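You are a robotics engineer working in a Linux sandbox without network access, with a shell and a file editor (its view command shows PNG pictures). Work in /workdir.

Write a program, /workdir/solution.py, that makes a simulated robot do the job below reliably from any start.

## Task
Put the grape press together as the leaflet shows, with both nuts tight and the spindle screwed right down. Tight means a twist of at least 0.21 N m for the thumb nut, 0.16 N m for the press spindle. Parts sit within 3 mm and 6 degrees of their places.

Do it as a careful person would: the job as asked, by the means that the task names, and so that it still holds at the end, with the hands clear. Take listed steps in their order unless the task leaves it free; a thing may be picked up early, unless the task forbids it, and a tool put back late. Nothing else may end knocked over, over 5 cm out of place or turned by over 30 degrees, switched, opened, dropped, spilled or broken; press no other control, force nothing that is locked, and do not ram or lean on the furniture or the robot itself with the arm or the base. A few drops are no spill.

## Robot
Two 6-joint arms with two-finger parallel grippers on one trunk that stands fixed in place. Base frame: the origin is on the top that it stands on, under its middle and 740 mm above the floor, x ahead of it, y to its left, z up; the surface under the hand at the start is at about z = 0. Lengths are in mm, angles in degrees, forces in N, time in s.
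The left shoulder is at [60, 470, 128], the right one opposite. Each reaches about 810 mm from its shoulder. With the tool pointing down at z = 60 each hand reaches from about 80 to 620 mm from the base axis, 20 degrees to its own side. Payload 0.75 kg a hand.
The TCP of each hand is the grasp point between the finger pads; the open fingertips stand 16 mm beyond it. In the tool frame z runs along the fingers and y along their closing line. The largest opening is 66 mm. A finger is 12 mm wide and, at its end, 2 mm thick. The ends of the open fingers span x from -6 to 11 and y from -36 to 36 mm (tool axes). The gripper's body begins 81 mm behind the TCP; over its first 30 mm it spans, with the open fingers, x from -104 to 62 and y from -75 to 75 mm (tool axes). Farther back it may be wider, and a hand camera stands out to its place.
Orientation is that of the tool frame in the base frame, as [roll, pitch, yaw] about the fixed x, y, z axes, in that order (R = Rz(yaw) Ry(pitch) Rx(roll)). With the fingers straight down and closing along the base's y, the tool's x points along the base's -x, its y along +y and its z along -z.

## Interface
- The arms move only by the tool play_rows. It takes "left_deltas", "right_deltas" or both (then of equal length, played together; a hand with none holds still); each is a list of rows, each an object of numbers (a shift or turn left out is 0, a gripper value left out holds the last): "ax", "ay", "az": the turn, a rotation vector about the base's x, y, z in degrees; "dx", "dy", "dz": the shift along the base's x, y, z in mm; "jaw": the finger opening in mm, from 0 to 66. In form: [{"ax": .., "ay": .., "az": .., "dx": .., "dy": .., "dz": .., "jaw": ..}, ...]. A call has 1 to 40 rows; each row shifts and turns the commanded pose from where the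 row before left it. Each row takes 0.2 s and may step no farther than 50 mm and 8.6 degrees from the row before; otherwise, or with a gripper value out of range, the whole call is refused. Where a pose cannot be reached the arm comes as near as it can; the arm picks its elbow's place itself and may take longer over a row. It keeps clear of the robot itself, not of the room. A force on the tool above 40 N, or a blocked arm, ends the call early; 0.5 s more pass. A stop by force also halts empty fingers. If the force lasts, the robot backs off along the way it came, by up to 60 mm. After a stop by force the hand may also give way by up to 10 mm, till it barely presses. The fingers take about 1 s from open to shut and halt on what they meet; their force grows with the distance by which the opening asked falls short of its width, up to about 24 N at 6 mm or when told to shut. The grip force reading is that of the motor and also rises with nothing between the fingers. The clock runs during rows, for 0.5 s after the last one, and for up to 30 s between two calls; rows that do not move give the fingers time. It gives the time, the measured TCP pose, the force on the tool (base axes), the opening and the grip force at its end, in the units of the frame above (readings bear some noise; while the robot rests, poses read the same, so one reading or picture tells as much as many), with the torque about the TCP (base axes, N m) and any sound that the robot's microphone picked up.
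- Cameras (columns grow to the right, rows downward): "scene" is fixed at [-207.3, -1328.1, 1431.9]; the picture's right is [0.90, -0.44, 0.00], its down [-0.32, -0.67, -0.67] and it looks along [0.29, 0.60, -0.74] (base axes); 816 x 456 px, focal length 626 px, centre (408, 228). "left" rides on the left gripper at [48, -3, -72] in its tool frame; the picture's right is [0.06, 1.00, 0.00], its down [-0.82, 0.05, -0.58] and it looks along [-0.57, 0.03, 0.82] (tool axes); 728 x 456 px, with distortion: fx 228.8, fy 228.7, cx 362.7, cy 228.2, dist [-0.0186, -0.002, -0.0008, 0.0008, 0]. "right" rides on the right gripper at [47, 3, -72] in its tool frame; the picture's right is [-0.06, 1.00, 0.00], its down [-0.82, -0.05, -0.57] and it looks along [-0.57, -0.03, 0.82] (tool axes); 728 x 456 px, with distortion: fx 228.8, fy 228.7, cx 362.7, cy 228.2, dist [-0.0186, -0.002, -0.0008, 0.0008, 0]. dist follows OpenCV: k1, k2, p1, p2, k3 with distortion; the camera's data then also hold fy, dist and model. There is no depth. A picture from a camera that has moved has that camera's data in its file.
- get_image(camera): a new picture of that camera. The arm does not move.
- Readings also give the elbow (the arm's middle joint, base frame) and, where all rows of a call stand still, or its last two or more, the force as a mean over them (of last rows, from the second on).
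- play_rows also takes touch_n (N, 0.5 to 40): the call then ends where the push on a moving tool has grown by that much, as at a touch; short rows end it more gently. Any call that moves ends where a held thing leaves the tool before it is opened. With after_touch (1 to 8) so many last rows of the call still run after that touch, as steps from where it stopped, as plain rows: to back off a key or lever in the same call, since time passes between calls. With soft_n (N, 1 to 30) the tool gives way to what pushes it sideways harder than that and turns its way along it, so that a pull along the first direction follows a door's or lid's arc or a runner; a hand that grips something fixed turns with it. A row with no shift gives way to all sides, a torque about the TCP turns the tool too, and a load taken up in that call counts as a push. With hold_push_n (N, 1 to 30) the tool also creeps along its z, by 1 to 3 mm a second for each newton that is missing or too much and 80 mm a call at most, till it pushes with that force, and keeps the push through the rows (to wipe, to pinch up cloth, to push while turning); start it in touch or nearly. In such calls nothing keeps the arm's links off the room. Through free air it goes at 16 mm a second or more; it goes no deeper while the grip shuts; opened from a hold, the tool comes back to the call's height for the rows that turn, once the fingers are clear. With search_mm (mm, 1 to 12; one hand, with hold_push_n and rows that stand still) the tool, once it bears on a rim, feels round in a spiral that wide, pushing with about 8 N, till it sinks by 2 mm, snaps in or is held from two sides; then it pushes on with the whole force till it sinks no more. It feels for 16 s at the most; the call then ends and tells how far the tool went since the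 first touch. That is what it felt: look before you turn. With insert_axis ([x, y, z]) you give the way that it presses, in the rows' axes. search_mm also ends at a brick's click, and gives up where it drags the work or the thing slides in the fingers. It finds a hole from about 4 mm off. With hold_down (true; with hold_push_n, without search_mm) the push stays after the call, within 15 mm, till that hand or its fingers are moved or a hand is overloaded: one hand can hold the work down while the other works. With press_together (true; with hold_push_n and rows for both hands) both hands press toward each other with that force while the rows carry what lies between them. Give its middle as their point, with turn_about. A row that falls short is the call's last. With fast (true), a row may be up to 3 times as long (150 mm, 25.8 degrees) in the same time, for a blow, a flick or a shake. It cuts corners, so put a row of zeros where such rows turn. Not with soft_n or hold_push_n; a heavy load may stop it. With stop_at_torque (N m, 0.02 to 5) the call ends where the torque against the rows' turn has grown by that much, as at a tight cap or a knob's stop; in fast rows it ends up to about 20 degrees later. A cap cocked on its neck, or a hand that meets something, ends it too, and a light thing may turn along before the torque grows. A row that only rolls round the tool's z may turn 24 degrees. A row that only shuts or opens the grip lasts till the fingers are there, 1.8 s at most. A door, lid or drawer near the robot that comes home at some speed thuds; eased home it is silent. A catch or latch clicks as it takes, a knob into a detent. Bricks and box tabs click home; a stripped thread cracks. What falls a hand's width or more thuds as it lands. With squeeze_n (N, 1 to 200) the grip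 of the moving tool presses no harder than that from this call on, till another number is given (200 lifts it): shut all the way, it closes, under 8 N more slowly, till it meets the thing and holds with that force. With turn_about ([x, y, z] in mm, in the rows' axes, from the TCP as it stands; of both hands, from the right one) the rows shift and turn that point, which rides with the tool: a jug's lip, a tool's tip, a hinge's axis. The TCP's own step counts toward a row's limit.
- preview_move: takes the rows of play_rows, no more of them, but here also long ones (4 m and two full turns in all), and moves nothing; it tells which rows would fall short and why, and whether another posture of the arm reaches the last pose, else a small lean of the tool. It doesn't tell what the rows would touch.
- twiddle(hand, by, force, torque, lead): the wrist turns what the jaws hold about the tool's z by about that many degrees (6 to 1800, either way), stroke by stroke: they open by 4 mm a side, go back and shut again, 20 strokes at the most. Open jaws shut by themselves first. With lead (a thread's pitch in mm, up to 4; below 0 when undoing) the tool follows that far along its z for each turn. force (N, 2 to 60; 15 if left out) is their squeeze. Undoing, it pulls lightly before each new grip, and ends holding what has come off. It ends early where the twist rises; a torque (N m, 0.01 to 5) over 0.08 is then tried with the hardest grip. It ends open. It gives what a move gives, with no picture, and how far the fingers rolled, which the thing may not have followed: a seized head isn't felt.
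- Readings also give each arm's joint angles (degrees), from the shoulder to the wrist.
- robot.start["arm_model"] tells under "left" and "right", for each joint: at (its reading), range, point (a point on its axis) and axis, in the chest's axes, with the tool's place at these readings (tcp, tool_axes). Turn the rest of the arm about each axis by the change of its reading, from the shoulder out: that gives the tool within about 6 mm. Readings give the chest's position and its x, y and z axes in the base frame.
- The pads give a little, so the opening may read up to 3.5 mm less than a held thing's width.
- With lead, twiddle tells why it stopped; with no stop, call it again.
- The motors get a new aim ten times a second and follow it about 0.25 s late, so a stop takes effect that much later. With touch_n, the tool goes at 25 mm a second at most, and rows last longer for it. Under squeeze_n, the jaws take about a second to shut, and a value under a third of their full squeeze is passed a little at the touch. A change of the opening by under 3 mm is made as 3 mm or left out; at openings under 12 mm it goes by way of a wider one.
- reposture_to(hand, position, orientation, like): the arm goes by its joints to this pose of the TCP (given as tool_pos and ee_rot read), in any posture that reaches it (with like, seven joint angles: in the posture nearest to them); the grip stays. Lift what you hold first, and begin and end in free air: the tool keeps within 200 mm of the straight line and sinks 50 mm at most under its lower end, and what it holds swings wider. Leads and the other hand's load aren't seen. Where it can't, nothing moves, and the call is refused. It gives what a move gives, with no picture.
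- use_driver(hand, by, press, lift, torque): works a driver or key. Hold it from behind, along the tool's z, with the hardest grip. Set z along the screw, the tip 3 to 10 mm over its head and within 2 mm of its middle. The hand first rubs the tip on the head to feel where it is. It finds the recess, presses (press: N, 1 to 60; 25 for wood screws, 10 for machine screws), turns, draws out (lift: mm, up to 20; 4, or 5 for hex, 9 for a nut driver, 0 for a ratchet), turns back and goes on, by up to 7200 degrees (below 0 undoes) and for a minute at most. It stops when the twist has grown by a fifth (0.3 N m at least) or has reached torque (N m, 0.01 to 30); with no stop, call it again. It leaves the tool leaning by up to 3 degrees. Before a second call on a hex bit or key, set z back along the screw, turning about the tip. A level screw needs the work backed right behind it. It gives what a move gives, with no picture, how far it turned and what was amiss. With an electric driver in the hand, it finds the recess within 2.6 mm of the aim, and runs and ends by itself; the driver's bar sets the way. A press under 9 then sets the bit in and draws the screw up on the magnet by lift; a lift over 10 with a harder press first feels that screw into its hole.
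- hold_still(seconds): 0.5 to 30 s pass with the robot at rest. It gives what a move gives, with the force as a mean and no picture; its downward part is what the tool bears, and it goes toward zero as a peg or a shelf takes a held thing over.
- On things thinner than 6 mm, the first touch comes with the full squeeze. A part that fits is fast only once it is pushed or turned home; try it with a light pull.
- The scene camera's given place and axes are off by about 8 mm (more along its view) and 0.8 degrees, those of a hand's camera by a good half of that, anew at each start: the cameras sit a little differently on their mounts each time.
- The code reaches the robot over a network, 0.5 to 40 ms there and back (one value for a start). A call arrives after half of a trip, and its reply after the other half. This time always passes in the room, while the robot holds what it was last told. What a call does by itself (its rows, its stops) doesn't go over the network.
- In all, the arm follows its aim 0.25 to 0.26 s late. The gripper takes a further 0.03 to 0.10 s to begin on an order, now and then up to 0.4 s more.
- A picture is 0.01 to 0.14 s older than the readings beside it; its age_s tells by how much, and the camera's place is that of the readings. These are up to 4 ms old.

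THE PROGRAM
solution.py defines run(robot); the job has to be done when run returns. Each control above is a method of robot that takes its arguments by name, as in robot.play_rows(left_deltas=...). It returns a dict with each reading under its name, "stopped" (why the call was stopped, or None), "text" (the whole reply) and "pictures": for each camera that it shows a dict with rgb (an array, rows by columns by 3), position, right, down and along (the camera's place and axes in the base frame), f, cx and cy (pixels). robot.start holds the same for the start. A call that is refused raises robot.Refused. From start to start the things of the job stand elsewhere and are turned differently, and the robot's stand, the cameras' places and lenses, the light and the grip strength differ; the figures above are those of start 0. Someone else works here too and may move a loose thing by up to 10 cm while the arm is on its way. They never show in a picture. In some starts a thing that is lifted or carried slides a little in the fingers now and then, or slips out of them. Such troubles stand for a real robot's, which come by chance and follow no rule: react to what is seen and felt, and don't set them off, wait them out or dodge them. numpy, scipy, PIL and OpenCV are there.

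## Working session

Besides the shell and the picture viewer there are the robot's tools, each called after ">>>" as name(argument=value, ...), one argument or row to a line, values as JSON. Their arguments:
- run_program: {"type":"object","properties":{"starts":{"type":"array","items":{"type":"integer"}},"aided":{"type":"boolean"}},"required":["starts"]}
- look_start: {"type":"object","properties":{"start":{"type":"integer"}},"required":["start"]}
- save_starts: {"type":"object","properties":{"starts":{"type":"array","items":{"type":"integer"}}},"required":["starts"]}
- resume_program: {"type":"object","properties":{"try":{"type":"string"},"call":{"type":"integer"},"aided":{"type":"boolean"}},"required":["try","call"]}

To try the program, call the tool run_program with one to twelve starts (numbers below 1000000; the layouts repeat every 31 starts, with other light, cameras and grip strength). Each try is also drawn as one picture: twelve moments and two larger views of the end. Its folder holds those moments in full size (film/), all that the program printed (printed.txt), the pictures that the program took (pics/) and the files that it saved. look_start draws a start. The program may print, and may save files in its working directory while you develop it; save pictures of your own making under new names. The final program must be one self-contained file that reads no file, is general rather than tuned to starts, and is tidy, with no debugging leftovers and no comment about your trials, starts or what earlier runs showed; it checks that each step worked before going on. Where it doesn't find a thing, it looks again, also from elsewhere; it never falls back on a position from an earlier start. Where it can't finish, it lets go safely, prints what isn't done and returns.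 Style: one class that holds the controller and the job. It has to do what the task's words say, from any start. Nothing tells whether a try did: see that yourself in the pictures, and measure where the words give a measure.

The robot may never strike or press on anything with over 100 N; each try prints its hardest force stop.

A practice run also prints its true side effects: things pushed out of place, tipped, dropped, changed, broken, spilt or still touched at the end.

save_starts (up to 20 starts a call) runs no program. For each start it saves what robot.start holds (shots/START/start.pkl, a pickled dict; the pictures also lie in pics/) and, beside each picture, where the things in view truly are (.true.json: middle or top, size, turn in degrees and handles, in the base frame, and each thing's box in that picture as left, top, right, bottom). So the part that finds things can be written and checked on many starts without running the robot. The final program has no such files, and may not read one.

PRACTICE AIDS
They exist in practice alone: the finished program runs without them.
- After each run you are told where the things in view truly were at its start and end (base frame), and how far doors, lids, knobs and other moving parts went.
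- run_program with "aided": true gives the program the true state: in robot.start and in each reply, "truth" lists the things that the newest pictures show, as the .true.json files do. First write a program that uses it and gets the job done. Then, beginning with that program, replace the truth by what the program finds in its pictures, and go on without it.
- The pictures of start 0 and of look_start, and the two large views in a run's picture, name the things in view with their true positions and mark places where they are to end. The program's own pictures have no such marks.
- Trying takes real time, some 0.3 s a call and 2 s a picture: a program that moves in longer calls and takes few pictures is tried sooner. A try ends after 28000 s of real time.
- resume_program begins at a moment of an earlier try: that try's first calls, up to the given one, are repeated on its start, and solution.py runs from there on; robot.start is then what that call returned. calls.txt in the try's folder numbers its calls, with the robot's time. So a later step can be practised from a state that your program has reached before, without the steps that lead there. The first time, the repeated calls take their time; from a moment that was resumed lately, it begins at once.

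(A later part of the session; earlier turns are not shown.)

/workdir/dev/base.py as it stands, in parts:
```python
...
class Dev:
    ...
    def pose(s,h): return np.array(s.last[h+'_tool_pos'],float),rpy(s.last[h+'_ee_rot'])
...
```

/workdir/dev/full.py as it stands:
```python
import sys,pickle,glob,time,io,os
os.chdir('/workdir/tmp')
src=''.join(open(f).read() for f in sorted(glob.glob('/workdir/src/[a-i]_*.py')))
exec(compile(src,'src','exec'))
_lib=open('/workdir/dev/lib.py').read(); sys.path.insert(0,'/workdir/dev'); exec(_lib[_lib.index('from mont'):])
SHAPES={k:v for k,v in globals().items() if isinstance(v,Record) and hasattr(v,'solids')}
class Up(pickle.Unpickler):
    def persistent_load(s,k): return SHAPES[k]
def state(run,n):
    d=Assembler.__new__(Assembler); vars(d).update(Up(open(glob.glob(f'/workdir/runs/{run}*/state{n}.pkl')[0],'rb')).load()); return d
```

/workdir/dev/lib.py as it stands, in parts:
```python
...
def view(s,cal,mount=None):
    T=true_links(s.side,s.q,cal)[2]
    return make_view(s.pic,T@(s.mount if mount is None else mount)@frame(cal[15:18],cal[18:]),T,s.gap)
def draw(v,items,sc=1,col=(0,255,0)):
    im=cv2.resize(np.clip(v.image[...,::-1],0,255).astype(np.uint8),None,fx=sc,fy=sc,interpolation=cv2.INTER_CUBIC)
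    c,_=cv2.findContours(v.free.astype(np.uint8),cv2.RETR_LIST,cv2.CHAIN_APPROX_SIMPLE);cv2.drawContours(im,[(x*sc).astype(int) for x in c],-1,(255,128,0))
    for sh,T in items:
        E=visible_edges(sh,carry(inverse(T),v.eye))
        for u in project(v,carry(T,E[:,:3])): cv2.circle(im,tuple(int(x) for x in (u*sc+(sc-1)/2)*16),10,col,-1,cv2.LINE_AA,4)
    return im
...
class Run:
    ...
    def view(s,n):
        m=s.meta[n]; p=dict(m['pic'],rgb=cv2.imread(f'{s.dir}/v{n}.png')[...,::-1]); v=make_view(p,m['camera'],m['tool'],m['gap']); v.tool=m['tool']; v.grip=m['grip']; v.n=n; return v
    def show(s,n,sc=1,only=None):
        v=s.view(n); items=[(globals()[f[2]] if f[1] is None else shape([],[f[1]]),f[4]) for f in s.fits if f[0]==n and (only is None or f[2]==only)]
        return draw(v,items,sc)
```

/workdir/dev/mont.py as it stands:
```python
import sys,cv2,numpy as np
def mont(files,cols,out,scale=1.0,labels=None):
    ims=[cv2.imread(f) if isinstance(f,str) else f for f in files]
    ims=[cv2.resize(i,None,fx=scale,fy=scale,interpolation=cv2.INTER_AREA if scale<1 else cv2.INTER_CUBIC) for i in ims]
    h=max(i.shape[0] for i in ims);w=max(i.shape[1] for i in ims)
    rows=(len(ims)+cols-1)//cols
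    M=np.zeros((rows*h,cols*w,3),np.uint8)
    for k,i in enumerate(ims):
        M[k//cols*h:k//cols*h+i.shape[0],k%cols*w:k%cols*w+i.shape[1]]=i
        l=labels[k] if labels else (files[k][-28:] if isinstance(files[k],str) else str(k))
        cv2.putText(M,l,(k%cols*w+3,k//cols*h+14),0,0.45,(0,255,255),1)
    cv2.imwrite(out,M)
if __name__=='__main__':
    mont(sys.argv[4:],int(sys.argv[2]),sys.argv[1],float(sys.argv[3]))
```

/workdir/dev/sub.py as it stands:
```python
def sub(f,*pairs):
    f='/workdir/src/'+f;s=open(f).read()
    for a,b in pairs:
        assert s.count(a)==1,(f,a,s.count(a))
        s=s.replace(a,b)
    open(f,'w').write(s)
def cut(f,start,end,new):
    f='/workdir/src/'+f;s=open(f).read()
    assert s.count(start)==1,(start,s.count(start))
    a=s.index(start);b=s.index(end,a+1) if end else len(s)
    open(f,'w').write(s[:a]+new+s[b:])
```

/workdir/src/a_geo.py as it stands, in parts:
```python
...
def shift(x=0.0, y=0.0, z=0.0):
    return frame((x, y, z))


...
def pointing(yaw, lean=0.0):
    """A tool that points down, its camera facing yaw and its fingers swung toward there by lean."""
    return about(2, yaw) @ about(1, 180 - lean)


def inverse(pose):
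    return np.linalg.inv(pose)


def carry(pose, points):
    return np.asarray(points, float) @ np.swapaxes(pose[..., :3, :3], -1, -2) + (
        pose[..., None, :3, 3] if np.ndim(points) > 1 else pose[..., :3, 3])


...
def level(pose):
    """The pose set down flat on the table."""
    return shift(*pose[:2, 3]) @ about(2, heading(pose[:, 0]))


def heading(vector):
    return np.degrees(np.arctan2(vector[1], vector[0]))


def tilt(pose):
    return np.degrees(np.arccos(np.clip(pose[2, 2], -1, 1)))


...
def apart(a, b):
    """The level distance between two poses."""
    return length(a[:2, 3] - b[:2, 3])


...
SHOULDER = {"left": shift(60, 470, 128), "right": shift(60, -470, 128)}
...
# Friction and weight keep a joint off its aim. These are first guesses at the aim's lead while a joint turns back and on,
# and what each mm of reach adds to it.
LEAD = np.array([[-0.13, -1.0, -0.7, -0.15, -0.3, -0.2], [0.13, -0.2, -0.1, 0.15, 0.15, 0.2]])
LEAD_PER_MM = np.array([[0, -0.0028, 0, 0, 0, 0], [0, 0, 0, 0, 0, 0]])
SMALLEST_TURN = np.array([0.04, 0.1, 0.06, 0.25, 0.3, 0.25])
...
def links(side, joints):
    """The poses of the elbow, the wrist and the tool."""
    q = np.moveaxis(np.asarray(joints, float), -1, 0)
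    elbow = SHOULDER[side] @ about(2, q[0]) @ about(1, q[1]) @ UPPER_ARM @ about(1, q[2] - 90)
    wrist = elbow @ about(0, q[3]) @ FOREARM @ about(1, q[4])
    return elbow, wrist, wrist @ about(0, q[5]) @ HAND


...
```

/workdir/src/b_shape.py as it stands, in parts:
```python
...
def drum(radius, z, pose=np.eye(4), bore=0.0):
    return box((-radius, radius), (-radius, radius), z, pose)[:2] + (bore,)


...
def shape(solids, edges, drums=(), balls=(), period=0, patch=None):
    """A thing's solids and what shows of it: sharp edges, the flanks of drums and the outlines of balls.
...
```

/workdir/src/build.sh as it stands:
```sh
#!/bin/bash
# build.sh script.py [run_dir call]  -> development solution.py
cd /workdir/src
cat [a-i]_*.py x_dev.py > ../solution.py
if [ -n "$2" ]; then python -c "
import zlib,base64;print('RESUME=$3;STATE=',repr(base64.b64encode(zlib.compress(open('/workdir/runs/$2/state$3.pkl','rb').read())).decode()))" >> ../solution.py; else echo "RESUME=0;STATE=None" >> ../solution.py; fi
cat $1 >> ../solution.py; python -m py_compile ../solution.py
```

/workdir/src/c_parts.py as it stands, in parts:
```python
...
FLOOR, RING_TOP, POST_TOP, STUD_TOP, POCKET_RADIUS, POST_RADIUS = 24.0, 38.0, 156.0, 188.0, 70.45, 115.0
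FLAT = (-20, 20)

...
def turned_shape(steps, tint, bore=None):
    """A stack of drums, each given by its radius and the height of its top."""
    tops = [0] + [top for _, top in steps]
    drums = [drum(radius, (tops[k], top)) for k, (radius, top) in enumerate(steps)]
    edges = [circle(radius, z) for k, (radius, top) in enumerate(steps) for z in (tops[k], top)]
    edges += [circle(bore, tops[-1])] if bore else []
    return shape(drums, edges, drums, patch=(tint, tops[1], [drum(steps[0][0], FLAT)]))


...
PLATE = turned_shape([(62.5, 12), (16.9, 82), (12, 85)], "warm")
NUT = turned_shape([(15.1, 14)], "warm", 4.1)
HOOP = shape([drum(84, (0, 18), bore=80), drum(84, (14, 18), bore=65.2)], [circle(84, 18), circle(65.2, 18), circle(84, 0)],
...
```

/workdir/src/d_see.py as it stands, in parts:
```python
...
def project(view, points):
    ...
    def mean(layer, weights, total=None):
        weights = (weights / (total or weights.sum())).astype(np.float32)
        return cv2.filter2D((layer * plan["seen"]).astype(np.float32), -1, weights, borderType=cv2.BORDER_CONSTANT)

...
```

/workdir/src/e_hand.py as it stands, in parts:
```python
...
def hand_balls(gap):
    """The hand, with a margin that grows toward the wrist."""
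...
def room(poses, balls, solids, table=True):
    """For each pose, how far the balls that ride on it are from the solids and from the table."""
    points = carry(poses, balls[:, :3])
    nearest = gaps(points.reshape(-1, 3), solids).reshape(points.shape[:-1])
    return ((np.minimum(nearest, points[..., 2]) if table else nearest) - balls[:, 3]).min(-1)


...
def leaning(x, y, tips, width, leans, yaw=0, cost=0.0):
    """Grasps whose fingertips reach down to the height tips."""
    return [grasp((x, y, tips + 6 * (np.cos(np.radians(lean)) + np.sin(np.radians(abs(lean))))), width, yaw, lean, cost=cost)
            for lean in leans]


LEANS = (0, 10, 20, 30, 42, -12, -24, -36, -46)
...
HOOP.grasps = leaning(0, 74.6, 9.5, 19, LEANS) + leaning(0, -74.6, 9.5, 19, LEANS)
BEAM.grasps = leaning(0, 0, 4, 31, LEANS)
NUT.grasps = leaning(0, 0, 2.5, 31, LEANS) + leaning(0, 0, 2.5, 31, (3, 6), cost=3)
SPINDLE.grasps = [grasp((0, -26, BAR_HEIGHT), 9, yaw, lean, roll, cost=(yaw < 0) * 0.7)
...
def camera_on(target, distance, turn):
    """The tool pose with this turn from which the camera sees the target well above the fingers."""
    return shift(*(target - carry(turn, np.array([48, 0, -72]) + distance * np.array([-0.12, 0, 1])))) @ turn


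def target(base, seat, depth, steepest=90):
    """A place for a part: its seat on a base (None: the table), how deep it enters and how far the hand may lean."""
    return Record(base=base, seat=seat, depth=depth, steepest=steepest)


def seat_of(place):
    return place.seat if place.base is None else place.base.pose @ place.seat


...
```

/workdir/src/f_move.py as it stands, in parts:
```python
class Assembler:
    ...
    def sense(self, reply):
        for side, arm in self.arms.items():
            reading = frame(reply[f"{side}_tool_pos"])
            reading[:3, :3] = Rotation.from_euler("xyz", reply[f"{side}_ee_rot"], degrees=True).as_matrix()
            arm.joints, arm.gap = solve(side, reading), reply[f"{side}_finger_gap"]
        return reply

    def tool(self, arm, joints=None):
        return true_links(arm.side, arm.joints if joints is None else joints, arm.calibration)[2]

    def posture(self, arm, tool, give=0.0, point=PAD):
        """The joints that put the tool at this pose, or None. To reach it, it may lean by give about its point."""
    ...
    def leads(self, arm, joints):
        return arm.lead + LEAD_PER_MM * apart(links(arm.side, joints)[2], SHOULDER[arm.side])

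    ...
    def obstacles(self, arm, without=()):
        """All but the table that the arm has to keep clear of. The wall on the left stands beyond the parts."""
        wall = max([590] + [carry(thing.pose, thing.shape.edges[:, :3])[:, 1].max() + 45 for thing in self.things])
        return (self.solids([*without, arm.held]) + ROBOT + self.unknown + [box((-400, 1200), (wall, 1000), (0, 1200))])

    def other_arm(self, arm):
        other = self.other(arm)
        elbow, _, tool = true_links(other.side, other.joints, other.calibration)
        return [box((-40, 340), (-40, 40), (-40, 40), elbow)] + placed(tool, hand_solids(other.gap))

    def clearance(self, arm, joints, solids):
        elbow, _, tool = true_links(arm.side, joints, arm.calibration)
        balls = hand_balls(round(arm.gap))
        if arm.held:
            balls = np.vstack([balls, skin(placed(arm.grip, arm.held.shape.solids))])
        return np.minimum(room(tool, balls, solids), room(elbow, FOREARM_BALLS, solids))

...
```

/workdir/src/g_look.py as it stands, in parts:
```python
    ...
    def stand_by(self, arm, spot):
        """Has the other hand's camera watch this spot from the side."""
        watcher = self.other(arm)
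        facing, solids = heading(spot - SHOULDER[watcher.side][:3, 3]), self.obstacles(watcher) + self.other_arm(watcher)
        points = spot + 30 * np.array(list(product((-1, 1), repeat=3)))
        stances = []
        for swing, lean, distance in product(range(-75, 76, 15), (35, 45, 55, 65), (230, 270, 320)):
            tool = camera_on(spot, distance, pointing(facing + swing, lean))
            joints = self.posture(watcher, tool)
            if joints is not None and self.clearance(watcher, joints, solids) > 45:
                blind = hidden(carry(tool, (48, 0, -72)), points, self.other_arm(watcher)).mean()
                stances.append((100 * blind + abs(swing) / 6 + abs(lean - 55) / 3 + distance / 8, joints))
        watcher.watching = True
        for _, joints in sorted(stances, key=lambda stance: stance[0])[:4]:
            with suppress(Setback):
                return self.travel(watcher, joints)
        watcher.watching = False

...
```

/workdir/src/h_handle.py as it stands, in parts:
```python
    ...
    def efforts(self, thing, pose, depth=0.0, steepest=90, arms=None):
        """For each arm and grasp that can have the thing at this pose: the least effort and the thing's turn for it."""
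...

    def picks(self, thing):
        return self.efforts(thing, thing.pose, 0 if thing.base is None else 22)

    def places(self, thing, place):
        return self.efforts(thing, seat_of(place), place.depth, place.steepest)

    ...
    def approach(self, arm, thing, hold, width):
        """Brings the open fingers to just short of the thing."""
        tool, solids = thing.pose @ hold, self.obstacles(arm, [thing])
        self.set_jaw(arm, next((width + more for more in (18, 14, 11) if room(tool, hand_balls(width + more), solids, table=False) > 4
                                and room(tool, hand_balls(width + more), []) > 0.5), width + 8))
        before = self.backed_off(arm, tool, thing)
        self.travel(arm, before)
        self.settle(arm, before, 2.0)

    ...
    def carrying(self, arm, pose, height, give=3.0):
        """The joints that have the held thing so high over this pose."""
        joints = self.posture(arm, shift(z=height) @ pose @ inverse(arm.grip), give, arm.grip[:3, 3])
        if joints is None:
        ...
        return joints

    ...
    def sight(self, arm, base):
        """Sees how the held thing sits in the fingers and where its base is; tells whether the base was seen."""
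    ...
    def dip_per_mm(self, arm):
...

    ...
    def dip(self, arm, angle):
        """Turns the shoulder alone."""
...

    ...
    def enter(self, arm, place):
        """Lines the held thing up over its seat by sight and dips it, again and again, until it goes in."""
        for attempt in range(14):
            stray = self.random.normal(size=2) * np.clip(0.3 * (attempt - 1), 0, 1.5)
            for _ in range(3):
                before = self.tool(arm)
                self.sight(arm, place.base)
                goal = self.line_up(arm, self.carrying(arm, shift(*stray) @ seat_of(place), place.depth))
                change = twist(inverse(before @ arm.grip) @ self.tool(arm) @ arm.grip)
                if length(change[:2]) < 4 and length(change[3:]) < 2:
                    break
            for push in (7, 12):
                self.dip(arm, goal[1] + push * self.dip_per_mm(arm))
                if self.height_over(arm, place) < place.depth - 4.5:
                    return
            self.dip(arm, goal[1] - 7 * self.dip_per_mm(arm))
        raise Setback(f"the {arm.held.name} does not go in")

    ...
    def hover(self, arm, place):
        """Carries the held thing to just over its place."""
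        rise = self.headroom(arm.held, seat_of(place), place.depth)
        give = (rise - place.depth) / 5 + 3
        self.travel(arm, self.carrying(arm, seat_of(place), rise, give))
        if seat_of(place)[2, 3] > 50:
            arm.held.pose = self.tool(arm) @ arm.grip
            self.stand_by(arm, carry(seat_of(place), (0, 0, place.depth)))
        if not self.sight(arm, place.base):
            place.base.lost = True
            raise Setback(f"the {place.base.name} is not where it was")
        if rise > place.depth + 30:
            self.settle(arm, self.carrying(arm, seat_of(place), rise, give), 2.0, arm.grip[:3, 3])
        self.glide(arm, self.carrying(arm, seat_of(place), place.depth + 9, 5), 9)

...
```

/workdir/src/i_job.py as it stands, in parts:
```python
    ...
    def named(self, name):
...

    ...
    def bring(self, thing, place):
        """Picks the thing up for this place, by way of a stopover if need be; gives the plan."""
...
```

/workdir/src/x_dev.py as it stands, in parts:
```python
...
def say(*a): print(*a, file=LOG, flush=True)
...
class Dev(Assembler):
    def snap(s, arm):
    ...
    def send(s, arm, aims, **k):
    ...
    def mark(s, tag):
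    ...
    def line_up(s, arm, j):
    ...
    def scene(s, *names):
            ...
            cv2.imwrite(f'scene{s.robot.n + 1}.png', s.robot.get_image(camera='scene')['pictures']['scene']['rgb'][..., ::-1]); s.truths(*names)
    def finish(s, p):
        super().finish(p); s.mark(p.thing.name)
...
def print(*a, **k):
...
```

View /workdir/tmp/a.png

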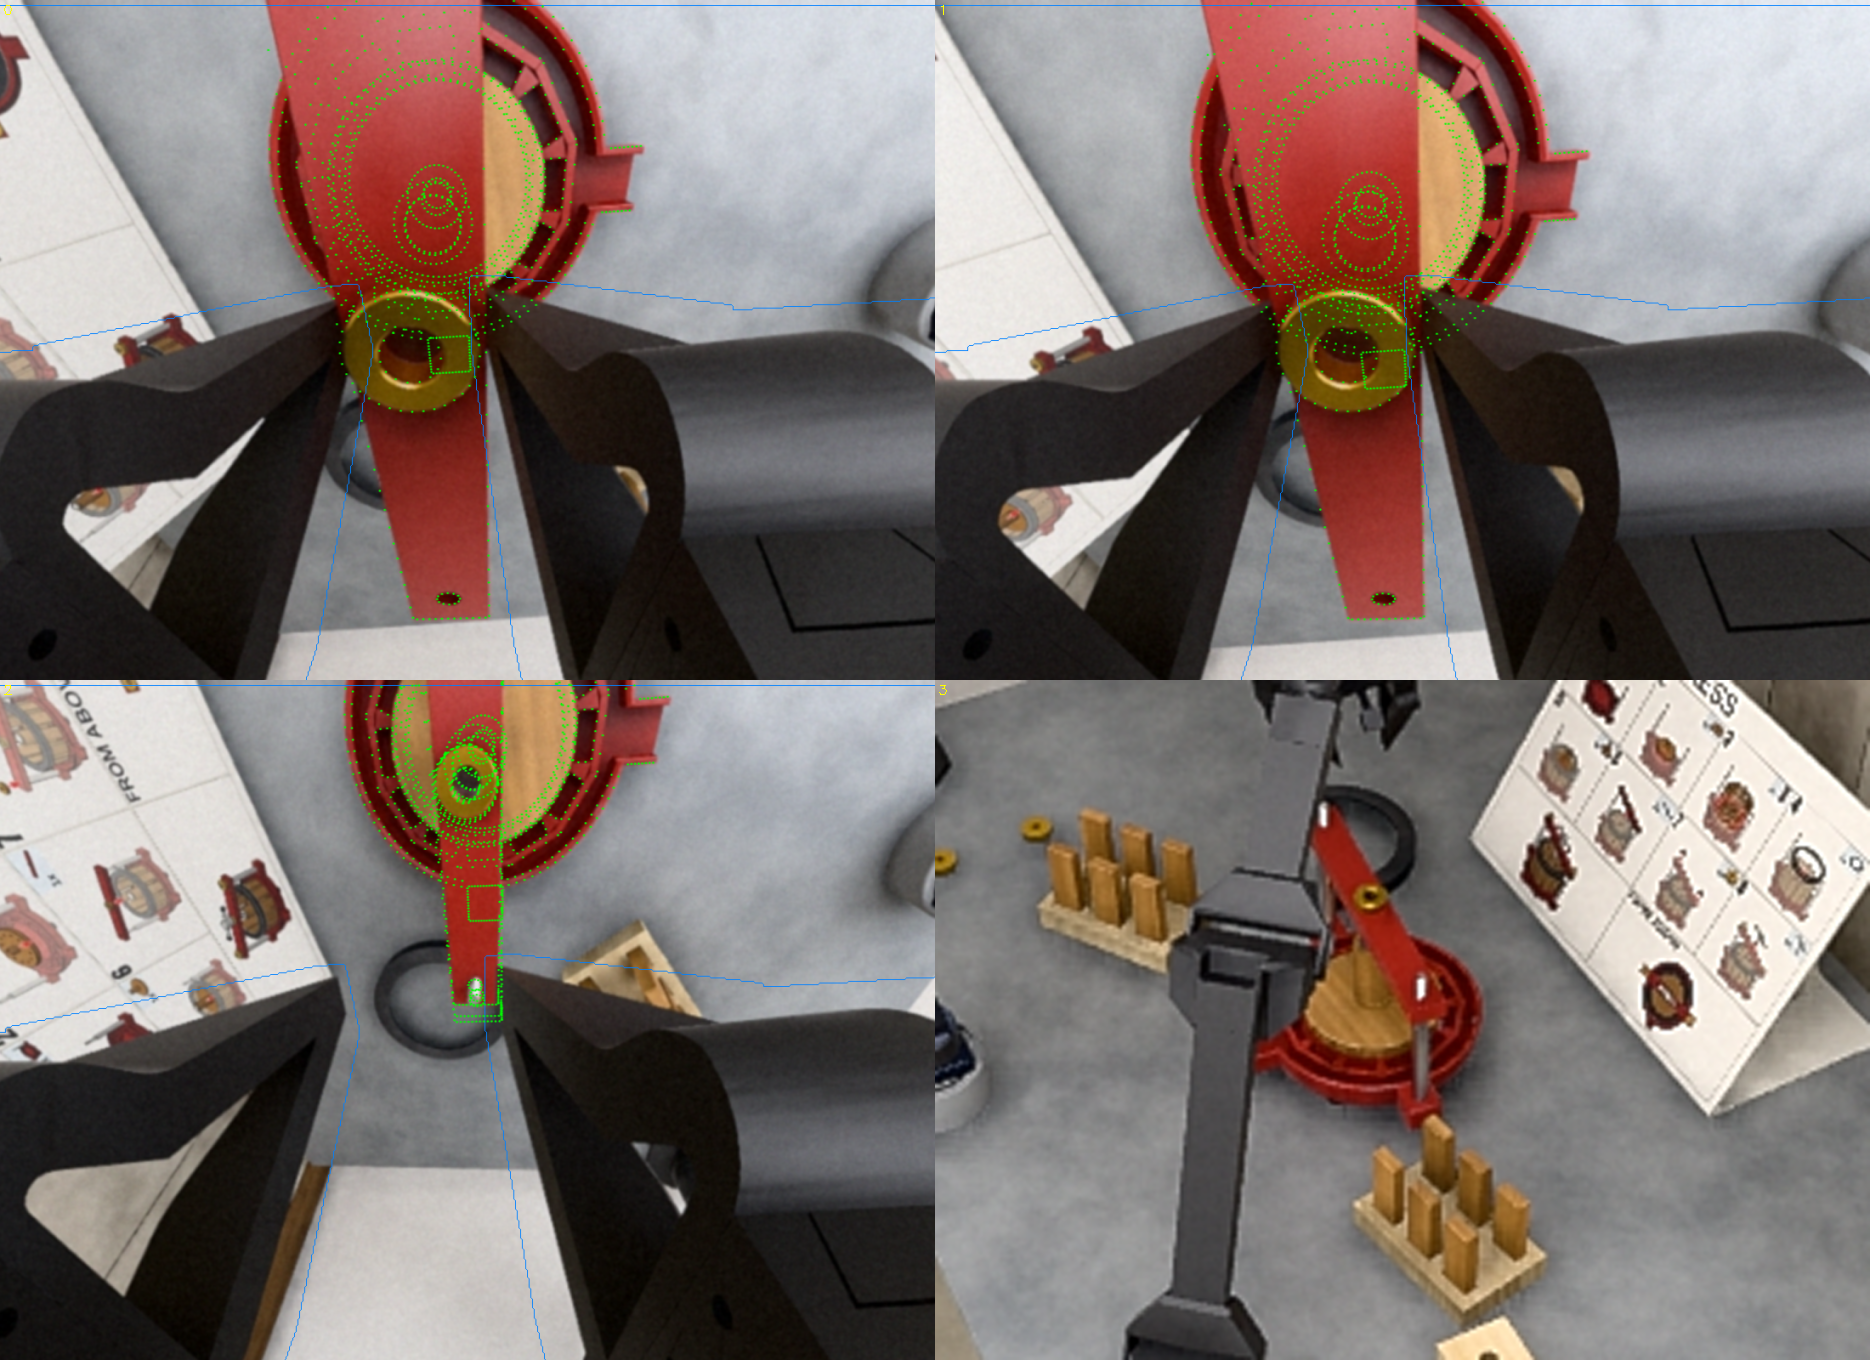

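```bash
cd /workdir/dev; cat > t.py <<'EOF'
from full import *
J=pickle.load(open('/workdir/runs/025_start0/joints.pkl','rb'))
for j in J:
    if j['held'] or 140<j['n']<149: print(j['n'],j['side'][0],j['held'],'r',round(apart(links(j['side'],j['q'])[2],SHOULDER[j['side']])),'da',(j['a']-j['a0'])[1:5],'q-aim',(j['q']-j['a']), 'F',j['F'])
d=state('025_start0',181)
for n in d.named('thumb nut'): print(n.pose[:3,3], d.picks(n))
n=d.named('thumb nut')[0]
for k in(-1,1): print(k,d.places(n,target(d.pan,shift(k*115,0,186),2,90)))
EOF
python t.py; sed -n '/^16[7-9]\|^17/p' ../runs/025_start0/trace.txt | cut -c1-190
```

```text
142 l None r 489 da [ 3.12 -0.36 -0.22 -3.  ] q-aim [-0.13  0.22  0.69  0.27  0.2  -0.34] F [-6.9, 2.7, 0.9]
143 l None r 490 da [ 0.   -0.07  0.   -0.  ] q-aim [ 0.05  0.52  0.43  0.25  0.32 -0.29] F [-9.1, 3.7, 0.9]
144 l None r 489 da [-1.93  0.39  0.01 -0.01] q-aim [-0.27  2.48  0.04  0.1   0.4  -0.21] F [2.8, -1.0, -3.7]
145 l None r 490 da [-0.14  0.    0.    0.  ] q-aim [-0.31  2.55  0.05  0.12  0.34 -0.26] F [7.6, -2.9, -2.9]
146 l None r 490 da [-0.13  0.02 -0.   -0.01] q-aim [-0.26  2.52  0.1   0.13  0.35 -0.18] F [9.4, -2.5, -3.4]
147 l None r 489 da [ 1.2  -0.23  0.12  0.32] q-aim [-0.01  1.22  0.4  -0.14  0.14  0.11] F [0.4, -0.8, -1.5]
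149 l beam r 485 da [-3.02 -1.63  0.01  3.6 ] q-aim [-0.14  3.1   0.97  0.19 -0.01 -0.28] F [0.8, -0.8, -9.6]
150 l beam r 597 da [ 26.79 -44.86  -3.66  19.72] q-aim [ 0.07  0.52  1.17  0.   -0.17 -0.01] F [-1.7, 7.7, -2.3]
152 l beam r 595 da [ 0.29  1.92  0.58 -1.23] q-aim [-0.01  1.03 -0.16  0.17  0.34 -0.08] F [1.7, -2.6, 0.2]
153 l beam r 595 da [-2.4   2.26  0.   -2.3 ] q-aim [-0.01  2.85 -0.1   0.11  0.28 -0.01] F [3.1, -10.0, -4.8]
154 l beam r 595 da [ 1.3  -0.56  0.15  0.33] q-aim [-0.07  1.59  0.36 -0.01  0.12  0.03] F [-1.3, 6.0, -2.6]
167 r beam r 377 da [-3.11 -1.84 -0.    3.97] q-aim [-0.01  2.64  0.71  0.06 -0.07 -0.18] F [-0.7, -1.0, -9.2]
168 r beam r 478 da [ 13.63 -56.04   0.74  43.5 ] q-aim [ 0.08  0.61  0.67 -0.16 -0.13  0.04] F [-3.9, -4.7, -3.7]
170 r beam r 478 da [-3.07  4.73  0.   -3.57] q-aim [ 0.09  3.08  0.4  -0.19 -0.06  0.06] F [11.3, 11.2, 1.0]
172 r beam r 476 da [-1.04  1.9  -0.   -1.54] q-aim [ 0.05  3.09  0.11 -0.14  0.19  0.02] F [11.7, 12.7, 2.1]
173 r beam r 476 da [-0.43 -0.71 -0.   -0.02] q-aim [-0.02  3.2   0.72  0.01  0.11 -0.03] F [1.7, 2.2, -8.3]
174 r beam r 479 da [ 3.88  0.03 -0.   -0.02] q-aim [ 0.1   0.55  0.49 -0.22  0.06 -0.14] F [-5.2, -5.3, -2.8]
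175 r beam r 478 da [-3.26  7.33 -0.   -6.62] q-aim [-0.02  2.97 -0.03  0.09  0.32 -0.25] F [11.1, 11.5, -0.5]
176 r beam r 478 da [ 1.37 -0.42  0.06  0.33] q-aim [ 0.03  1.51  0.6  -0.05 -0.19 -0.01] F [1.5, 2.6, -2.6]
[210.44 285.14  -3.  ] {}
[108.72 284.25  -2.87] {}
-1 {('left', 2): (np.float64(0.5492037199396725), np.int64(45)), ('left', 3): (np.float64(0.7968675113380674), np.int64(45)), ('left', 4): (np.float64(1.156177487122784), np.int64(45)), ('left', 6): (np.float64(1.6521579933729824), np.int64(255)), ('left', 7): (np.float64(2.0346051743608777), np.int64(240)), ('left', 8): (np.float64(2.4242261963127905), np.int64(240)), ('right', 2): (np.float64(0.5165736292580558), np.int64(150)), ('right', 3): (np.float64(0.7729377524990624), np.int64(150)), ('right', 4): (np.float64(1.087521419593891), np.int64(150)), ('right', 5): (np.float64(2.8812342587355637), np.int64(345)), ('right', 6): (np.float64(1.698256384979478), np.int64(300)), ('right', 7): (np.float64(2.0849700199022925), np.int64(345)), ('right', 8): (np.float64(2.426483633128191), np.int64(315))}
1 {('right', 0): (np.float64(0.02186300718194089), np.int64(135)), ('right', 1): (np.float64(0.2852657880242052), np.int64(135)), ('right', 2): (np.float64(0.5544260627221266), np.int64(135)), ('right', 3): (np.float64(0.8347099300251264), np.int64(135)), ('right', 4): (np.float64(1.2070964681649043), np.int64(135)), ('right', 5): (np.float64(0.4735547916351759), np.int64(135)), ('right', 6): (np.float64(1.2973841875022911), np.int64(75)), ('right', 7): (np.float64(1.8495406249045234), np.int64(60)), ('right', 8): (np.float64(2.25847915754939), np.int64(210)), ('right', 9): (np.float64(1.600464035438393), np.int64(135)), ('right', 10): (np.float64(1.6793958209608715), np.int64(135))}
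167 play_ r 5 d [ 0.9  2.2 28.8  0.9 -0.4 -0. ] p [ 195.3 -118.2   37.2] q [ 69.2  14.6 109.2  -0.5  57.9 -20.9] F [-0.7, -1.0, -9.2] T [0.27, -0.12, 0.04] g 31.7 24.4 
168 play_ r 19 d [184.9  -6.4 177.9  -0.6   1.1  -5.2] p [ 383.  -117.3  227.2] q [ 47.5  26.1  53.1   0.  101.4 -37.5] F [-3.9, -4.7, -3.7] T [-0.07, -0.05, -0.02] g 31.7 24.2 
170 play_ r 1 d [-3.4 -3.7  1.1  1.4 -1.3 -0. ] p [ 382.5 -117.8  209.2] q [ 47.5  25.7  57.4   0.   98.  -37.6] F [11.3, 11.2, 1.0] T [-0.17, 0.16, -0.02] g 31.7 23.7 
172 play_ r 1 d [-1.  -1.1 -1.3  0.5 -0.5  0. ] p [ 381.6 -119.1  209.4] q [ 47.5  24.6  59.1   0.   96.7 -37.6] F [11.7, 12.7, 2.1] T [-0.28, 0.14, -0.01] g 31.7 24.0 
173 play_ r 1 d [ 0.7  0.8  7.4  0.9 -0.8  0. ] p [ 381.7 -119.   212.6] q [ 47.4  24.3  59.    0.1  96.6 -37.6] F [1.7, 2.2, -8.3] T [0.03, -0.09, -0.03] g 31.7 24.0 
174 play_ r 4 d [  4.5   4.9 -32.4  -2.9   2.6   0. ] p [ 383.3 -117.   203.4] q [ 47.5  25.5  58.8   0.   96.5 -37.7] F [-5.2, -5.3, -2.8] T [0.06, -0.03, 0.08] g 31.7 24.0 
175 play_ r 8 d [ -2.5  -2.7 -11.1   1.9  -1.7  -0. ] p [ 382.7 -117.5  174.9] q [ 47.4  24.6  65.7   0.2  90.1 -37.8] F [11.1, 11.5, -0.5] T [-0.26, 0.22, 0.03] g 31.7 24.3 
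176 play_ r 1 d [ 1.2  1.4 -9.2 -0.9  0.9  0.2] p [ 382.6 -117.6  174.5] q [ 47.4  24.5  65.8   0.2  90.  -37.8] F [1.5, 2.6, -2.6] T [0.04, -0.07, -0.01] g 31.7 23.5 
177 play_ r 1 d [0 0 0 0 0 0] p [ 382.6 -117.7  174.6] q [ 47.4  24.5  65.8   0.2  90.  -37.8] F [1.4, 3.3, -0.3] T [-0.03, -0.04, -0.01] g 38.7 0.1 
178 play_ r 6 d [ 0.8  0.9 23.6 -0.6  0.5  0. ] p [ 383.5 -117.9  207.4] q [ 47.4  24.9  59.    0.   96.2 -37.8] F [-9.3, -9.2, -5.7] T [0.23, -0.13, 0.02] g 38.7 0.1 
179 play_ r 6 d [ -2.1  16.  123.6   8.9  -7.8   0.1] p [ 383.7 -100.8  332.1] q [ 48.7  30.6  24.6   0.1 113.  -36.3] F [-8.2, -10.4, -10.3] T [0.16, -0.21, -0.02] g 38.7 0.1 
```

```bash
cd /workdir/dev; cat > t.py <<'EOF'
from full import *
rows={}
for run in ('023_start0','023_start1','023_start31','025_start0','020_start0','021_start0'):
    f=f'/workdir/runs/{run}/joints.pkl'
    if not os.path.exists(f): continue
    for j in pickle.load(open(f,'rb')):
        dq=j['q']-j['q0']; A=np.vstack([j['a0'],j['aims']]); T=links(j['side'],j['q'])[2]; r=apart(T,SHOULDER[j['side']])
        for k in (1,2):
            last=A[-1,k]-A[max(len(A)-4,0),k]
            if abs(dq[k])>1.5 and np.sign(last)==np.sign(dq[k]) and abs(last)>.1 and (len(A)>7 or T[2,3]>links(j['side'],j['q0'])[2][2,3]+10) and j['ok']:
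                rows.setdefault((j['held'] or '-',k,int(np.sign(dq[k]))),[]).append((r,j['q'][k]-j['a'][k]+(LEAD+LEAD_PER_MM*r)[int(dq[k]>0),k]))
for k,v in sorted(rows.items()): v=np.array(v);print(k,len(v),'r',v[:,0].mean().round(),'extra',np.median(v[:,1]).round(2),v[:,1].std().round(2))
d=state('025_start0',181)
J=pickle.load(open('/workdir/runs/025_start0/joints.pkl','rb'))
arm=d.arms['right'];arm.joints=[j for j in J if j['n']==168][0]['q'];w=d.arms['left']
spot=carry(d.pan.pose,(0,0,188));facing=heading(spot-SHOULDER['left'][:3,3]);solids=d.obstacles(w)+d.other_arm(w)
for lean in (35,45,55,65):
  for dist in (230,320):
    print(lean,dist,[None if (j:=d.posture(w,camera_on(spot,dist,pointing(facing+sw,lean)))) is None else round(d.clearance(w,j,solids)) for sw in range(-75,76,15)])
print(d.unknown, w.gap)
EOF
python t.py
```

```text
('-', 1, -1) 95 r 358.0 extra -0.27 0.32
('-', 1, 1) 81 r 466.0 extra 0.01 0.33
('-', 2, -1) 115 r 465.0 extra 0.12 0.51
('-', 2, 1) 75 r 339.0 extra -0.15 0.2
('beam', 1, -1) 1 r 377.0 extra 0.58 0.0
('beam', 1, 1) 2 r 537.0 extra 0.37 0.05
('beam', 2, 1) 1 r 478.0 extra -0.13 0.0
('drain board', 1, -1) 2 r 399.0 extra 0.09 0.0
('drain board', 1, 1) 3 r 473.0 extra 0.32 0.03
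('drain board', 2, -1) 1 r 429.0 extra 0.02 0.0
('hoop', 1, -1) 4 r 524.0 extra 0.54 0.11
('hoop', 2, -1) 5 r 515.0 extra 0.01 0.16
('pressing plate', 1, 1) 2 r 478.0 extra 0.3 0.1
('pressing plate', 2, -1) 11 r 465.0 extra 0.02 0.19
('stave', 1, -1) 9 r 294.0 extra -0.34 0.15
('stave', 1, 1) 15 r 507.0 extra -0.01 0.36
('stave', 2, -1) 15 r 437.0 extra -0.02 0.48
('stave', 2, 1) 15 r 459.0 extra -0.07 0.14
35 230 [None, None, None, None, None, None, None, None, None, None, None]
35 320 [None, None, None, None, None, None, None, None, None, None, None]
45 230 [None, None, None, -25, -29, -27, -29, -11, None, None, None]
45 320 [None, None, None, 30, 20, 20, 23, None, None, None, None]
55 230 [None, None, -6, -4, -13, -8, -11, None, None, None, None]
55 320 [None, None, 30, 30, 30, 30, None, None, None, None, None]
65 230 [None, None, 17, 21, 8, None, 8, None, None, None, None]
65 320 [None, None, 30, 30, 30, 30, None, None, None, None, None]
[] 38.7
```

```bash
cd /workdir/dev; cat > /workdir/tmp/e1.py <<'EOF'
import sys; sys.path.insert(0,'/workdir/dev')
from sub import *
sub('a_geo.py',("""# and what each mm of reach adds to it.""","""# and what each mm of reach adds to it, and a heavy part in the hand to that."""),
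("LEAD_PER_MM = np.array([[0, -0.0028, 0, 0, 0, 0], [0, 0, 0, 0, 0, 0]])","LEAD_PER_MM, LOAD_PER_MM = np.array([[[-0.0024], [0]], [[-0.0014], [-0.0007]]]) * (0, 1, 0, 0, 0, 0)"))
sub('f_move.py',("        return arm.lead + LEAD_PER_MM * apart(","        heavy = arm.held is not None and arm.held.name not in (\"stave\", \"thumb nut\")\n        return arm.lead + (LEAD_PER_MM + heavy * LOAD_PER_MM) * apart("))
sub('g_look.py',("self.clearance(watcher, joints, solids) > 45","self.clearance(watcher, joints, solids) > 29"),("(230, 270, 320)","(250, 290, 330)"))
sub('h_handle.py',("""    def picks(self, thing):
        return self.efforts(thing, thing.pose, 0 if thing.base is None else 22)
""","""    def grounded(self, thing):
        \"\"\"The thing's pose, but right on the table if that is where it lies.\"\"\"
        ground = thing.pose @ inverse(thing.rest)
        return level(ground) @ thing.rest if thing.base is None and abs(ground[2, 3]) < 9 and tilt(ground) < 6 else thing.pose

    def picks(self, thing):
        return self.efforts(thing, self.grounded(thing), 0 if thing.base is None else 22)
"""),
("and room(tool, hand_balls(width + more), []) > 0.5), width + 8))","and room(self.grounded(thing) @ hold, hand_balls(width + more), []) > 0.5), width + 8))"),
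("""        if seat_of(place)[2, 3] > 50:
            arm.held.pose = self.tool(arm) @ arm.grip
            self.stand_by(arm, carry(seat_of(place), (0, 0, place.depth)))
""",""),
("""            for _ in range(3):
                before = self.tool(arm)
""","""            if attempt == 2:
                self.stand_by(arm, carry(seat_of(place), (0, 0, place.depth)))
            for _ in range(3):
                before = self.tool(arm)
"""))
sub('c_parts.py',("FLAT = (-20, 20)","PLATE_SEAT, HOOP_SEAT, BEAM_SEAT, NUT_SEAT, SPINDLE_SEAT = 40.5, 100.0, 150.0, 170.0, 125.0\nFLAT = (-20, 20)"))
EOF
python /workdir/tmp/e1.py
cat > ../src/s2.py <<'EOF'
MOST_SETBACKS = 3
def script(d):
    p = d.named('beam')[0]; p.pose = d.pan.pose @ shift(z=BEAM_SEAT)
    nut = d.named('thumb nut')[0]
    plan = d.bring(nut, target(d.pan, shift(115, 0, 186), 2, 3))
    d.hover(plan.arm, plan.place); d.plan = plan; d.stand_by(plan.arm, carry(seat_of(plan.place), (0, 0, 0))); d.sight(plan.arm, d.pan); d.scene('nut'); d.mark('hover')
EOF
cd ../src; ./build.sh s2.py 025_start0 181 && echo ok
```

```text
ok
```

>>> resume_program(
  try="025_start0",
  call=181,
  aided=true,
)

```text
start 0: the program ran to its end; ended at 408 s after 38 calls; force stops 0; side effects: gp nut is still touched; picture: runs/026_start0/film.png
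truly, at the start (base frame, mm): grape press pan middle [370.0, -117.0, 94.0], turned -95.0 degrees; drain board middle [478.0, -384.0, 17.0], turned 18.0 degrees; oak stave middle [191.0, 150.0, 51.0], turned -55.0 degrees; oak stave middle [218.0, 112.0, 51.0], turned -55.0 degrees; oak stave middle [244.0, 75.0, 51.0], turned -55.0 degrees; oak stave middle [235.0, 181.0, 51.0], turned -55.0 degrees; oak stave middle [262.0, 143.0, 51.0], turned -55.0 degrees; oak stave middle [288.0, 106.0, 51.0], turned -55.0 degrees; oak stave middle [293.0, -326.0, 51.0], turned -78.0 degrees; oak stave middle [303.0, -370.0, 51.0], turned -78.0 degrees; oak stave middle [313.0, -415.0, 51.0], turned -78.0 degrees; oak stave middle [346.0, -314.0, 51.0], turned -78.0 degrees; oak stave middle [356.0, -359.0, 51.0], turned -78.0 degrees; oak stave middle [366.0, -404.0, 51.0], turned -78.0 degrees; basket hoop middle [458.0, 128.0, 9.0], turned -90.0 degrees; pressing plate middle [428.0, -632.0, 43.0], turned 34.0 degrees
truly, at the end (base frame, mm): grape press pan middle [370.0, -117.0, 94.0], turned -95.0 degrees; oak stave middle [191.0, 150.0, 51.0], turned -55.0 degrees; oak stave middle [218.0, 112.0, 51.0], turned -55.0 degrees; oak stave middle [244.0, 75.0, 51.0], turned -55.0 degrees; oak stave middle [235.0, 181.0, 51.0], turned -55.0 degrees; oak stave middle [262.0, 143.0, 51.0], turned -55.0 degrees; oak stave middle [288.0, 106.0, 51.0], turned -55.0 degrees; oak stave middle [293.0, -326.0, 51.0], turned -78.0 degrees; oak stave middle [303.0, -370.0, 51.0], turned -78.0 degrees; oak stave middle [313.0, -415.0, 51.0], turned -78.0 degrees; oak stave middle [346.0, -314.0, 51.0], turned -78.0 degrees; oak stave middle [356.0, -359.0, 51.0], turned -78.0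 degrees; oak stave middle [366.0, -404.0, 51.0], turned -78.0 degrees; basket hoop middle [458.0, 128.0, 9.0], turned -90.0 degrees; pressing plate middle [381.0, -119.0, 83.0], turned 96.0 degrees; press crossbar middle [381.0, -118.0, 164.0], turned 85.0 degrees
```

```bash
cd /workdir/dev; ./lg 026; grep "  fit" ../runs/026_start0/log.txt | tail -9 | cut -c1-150; cat > sh.py <<'EOF'
"""sh.py run scale x0 y0 x1 y1 n... : pictures with fits"""
from lib import *
R=Run(sys.argv[1]);sc=int(sys.argv[2]);x0,y0,x1,y1=map(int,sys.argv[3:7]);ims=[]
for n in sys.argv[7:]:
    if n[0]=='s': ims.append(cv2.resize(cv2.imread(f'{R.dir}/scene{n[1:]}.png')[90:90+(y1-y0)//2,300:300+(x1-x0)//2],None,fx=2*sc,fy=2*sc,interpolation=cv2.INTER_CUBIC))
    elif n[0]=='r': ims.append(cv2.resize(cv2.imread(f'{R.dir}/v{n[1:]}.png')[y0:y1,x0:x1],None,fx=sc,fy=sc,interpolation=cv2.INTER_CUBIC))
    else: ims.append(R.show(int(n),sc)[y0*sc:y1*sc,x0*sc:x1*sc])
c=min(len(ims),max(1,1900//((x1-x0)*sc)))
mont(ims,c,'/workdir/tmp/a.png',1,sys.argv[7:])
EOF
ls ../runs/026_start0 | tr '\n' ' '
```

```text
181 pick thumb nut left at [210.4 285.1  -3. ] w 31 tilt 2 cost 3.1 to [230. -30.   0.]
192   gap 27.1
194   sight True grip change [-0.8 -0.2  1.2 -0.2 -1.4  0. ] on base  tilt 1.2
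196   height -2.2 of 0 off [0.1 1.4] F [-0.6, 0.5, 9] gap 27.1
199 pick thumb nut right at [230. -30.   0.] w 31 tilt 0 cost 1.5 to [ 377.3 -233.5  186. ]
212   gap 28.8
214   sight True grip change [ 0.1 -0.1 -0.5  0.2 -0.5 -0. ] on base [115.2   0.6 213.8   0.5   0.1  75.1] tilt 0.6
218   sight True grip change [ 0.7  0.1 -2.  -0.7  0.3  0.1] on base [114.9  -2.2 201.5  -0.9   0.5  74.7] tilt 1.2
== hover call 219 t=405 cpu=12
== end call 219 t=405 cpu=12
    fit 208 NUT 0.69/1.00 d [ 0.1  0.6  0.5  0.4 -0.3  0. ] at [229.4 -26.2  -0.9]
    fit 214 NUT 0.56/0.61 d [ 0.1 -0.1  0.6  0.3 -0.4  0. ] at [ 376.7 -233.5  213.1]
    fit 214 NUT 0.58/0.61 d [-0.  -0.2  0.8  0.2 -0.5  0. ] at [ 376.6 -233.5  213.4]
    fit 214 group 0.66/0.48 d [-0.2 -1.  -0.4 -0.   0.2  0.1] at [ 386.1 -118.1   -0.4]
    fit 217 NUT 0.55/0.61 d [ 0.3  0.3  0.1  1.  -0.9 -0. ] at [ 375.8 -232.1  195. ]
    fit 217 NUT 0.61/0.62 d [-1.4 -1.4  2.5 -3.   2.3  0. ] at [ 373.6 -233.3  197.9]
    fit 217 group 0.65/0.46 d [-0.1 -0.2  0.1  0.   0.   0.1] at [ 385.9 -118.     0.1]
    fit 218 group 0.70/0.16 d [-3.3 -0.6 -3.  -0.5  0.5 -0.5] at [ 385.5 -114.7   -3. ]
    fit 218 NUT 0.82/0.19 d [ 1.  -2.7  7.9 -1.6  1.1 -0.2] at [ 375.8 -233.5  198.9]
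calls.txt film film.png joints.pkl log.txt meta.pkl pics printed.txt scene219.png solution.py state219.pkl trace.txt v184.png v188.png v194.png v202.png v208.png v214.png v217.png v218.png 
```

```bash
cd /workdir/dev; cat > t2.py <<'EOF'
from lib import *
R=Run('026_start0')
def one(n,c,k=-1,names=('NUT',)):
    v=R.view(n); f=[f for f in R.fits if f[0]==n and f[2] in names]
    u=project(v,carry(f[0][4],(0,0,7))[None])[0].astype(int); x,y=max(u[0]-80,0),max(u[1]-65,0)
    return draw(v,[(NUT,f[k][4])],4)[y*4:(y+130)*4,x*4:(x+160)*4]
ims=[one(188,0),one(208,0),one(214,0,0),one(217,0,0),one(218,0),cv2.resize(cv2.imread(R.dir+'/v218.png'),(640,401))]
mont(ims,3,'/workdir/tmp/a.png',1)
EOF
python t2.py
```

```text
(no output)
```

View /workdir/tmp/a.png

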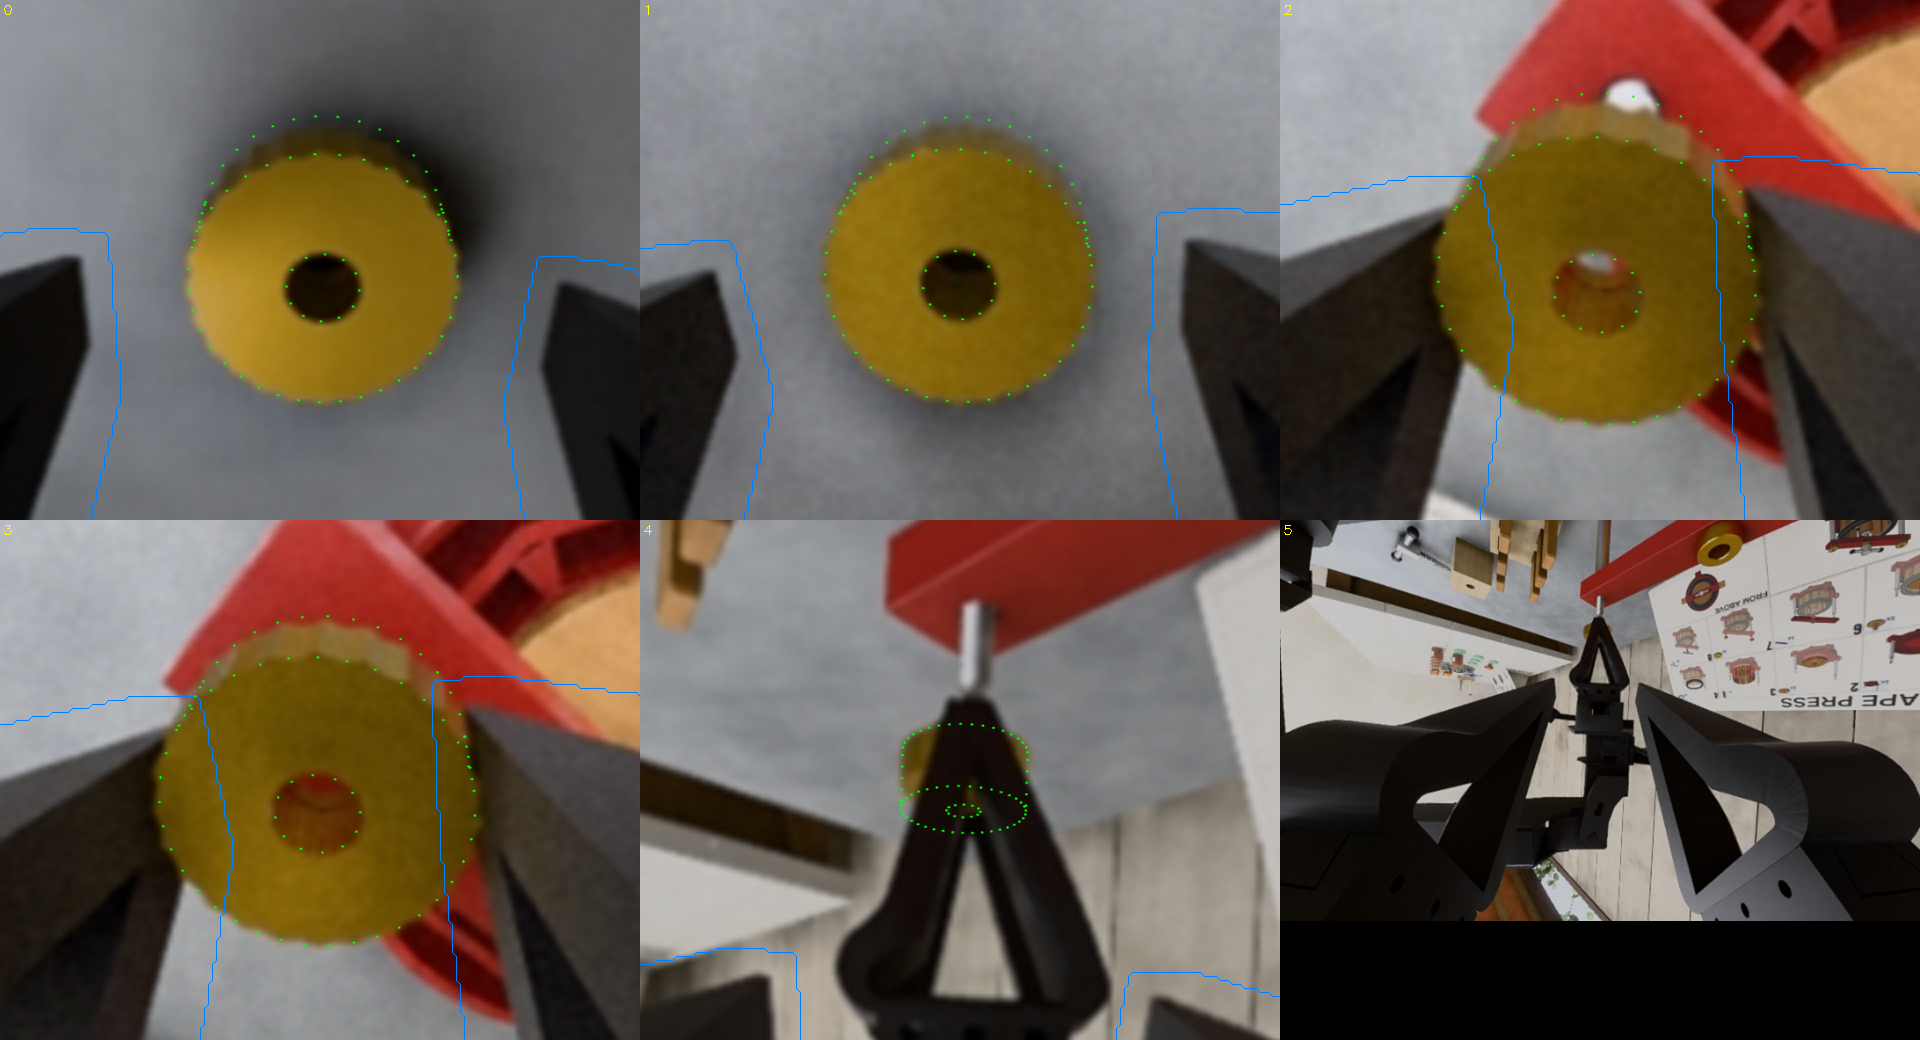

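```bash
cd /workdir/dev; cat > /workdir/tmp/e1.py <<'EOF'
import sys; sys.path.insert(0,'/workdir/dev')
from sub import *
sub('c_parts.py',('NUT = turned_shape([(15.1, 14)], "warm", 4.1)','NUT = turned_shape([(8, 4), (15, 14)], "warm", 4.1)'),
("    return shape(drums, edges, drums, patch=(tint, tops[1], [drum(steps[0][0], FLAT)]))","    return shape(drums, edges, drums, patch=(tint, max(steps)[1], [drum(max(steps)[0], FLAT)]))"))
sub('e_hand.py',("NUT.grasps = leaning(0, 0, 2.5, 31, LEANS) + leaning(0, 0, 2.5, 31, (3, 6), cost=3)","NUT.grasps = leaning(0, 0, 4, 30, LEANS) + leaning(0, 0, 4, 30, (3, 6), cost=3)"),
 ("BEAM.grasps = leaning(0, 0, 4, 31, LEANS)","BEAM.grasps = leaning(0, 0, 4, 32, LEANS)"))
sub('x_dev.py',("    def finish(s, p):","""    def where(s, arm, tag=''):
        r = s.robot.last; P = inverse(s.pan.pose) @ s.tool(arm) @ arm.grip
        say(s.robot.n, tag, 'at', P[:3, 3], 'tilt', round(tilt(P), 1), 'roll', round(arm.joints[5], 1), 'F', r[arm.side + '_force'], 'T', r[arm.side + '_ft_torque'], 'g', arm.gap, r[arm.side + '_finger_force'], 'sound' if 'sound' in r['text'] else '')
    def finish(s, p):"""))
EOF
python /workdir/tmp/e1.py
cat > ../src/s2.py <<'EOF'
def script(d):
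    arm, place = d.arms['right'], d.plan.place; w = d.arms['left']; w.watching = False
    d.sight(arm, d.pan)
    goal = d.line_up(arm, d.carrying(arm, seat_of(place), 2))
    d.sight(arm, d.pan); d.snap(w)
    for push in (7, 12):
        d.dip(arm, goal[1] + push * d.dip_per_mm(arm)); d.where(arm, 'dip')
    d.snap(w); d.snap(arm); d.mark('down')
    for k in range(3):
        d.send(arm, [arm.aim + (0, 0, 0, 0, 0, 20 * i) for i in (1, 2)]); d.where(arm, 'turn')
    d.snap(w); d.scene('nut'); d.mark('turned')
    r = d.sense(d.robot.twiddle(hand='right', by=720, lead=1.25, torque=0.3)); d.where(arm, 'twiddle'); say(r['text'])
    d.snap(w); d.snap(arm); d.scene('nut')
EOF
cd ../src; ./build.sh s2.py 026_start0 219 && echo ok
```

```text
ok
```

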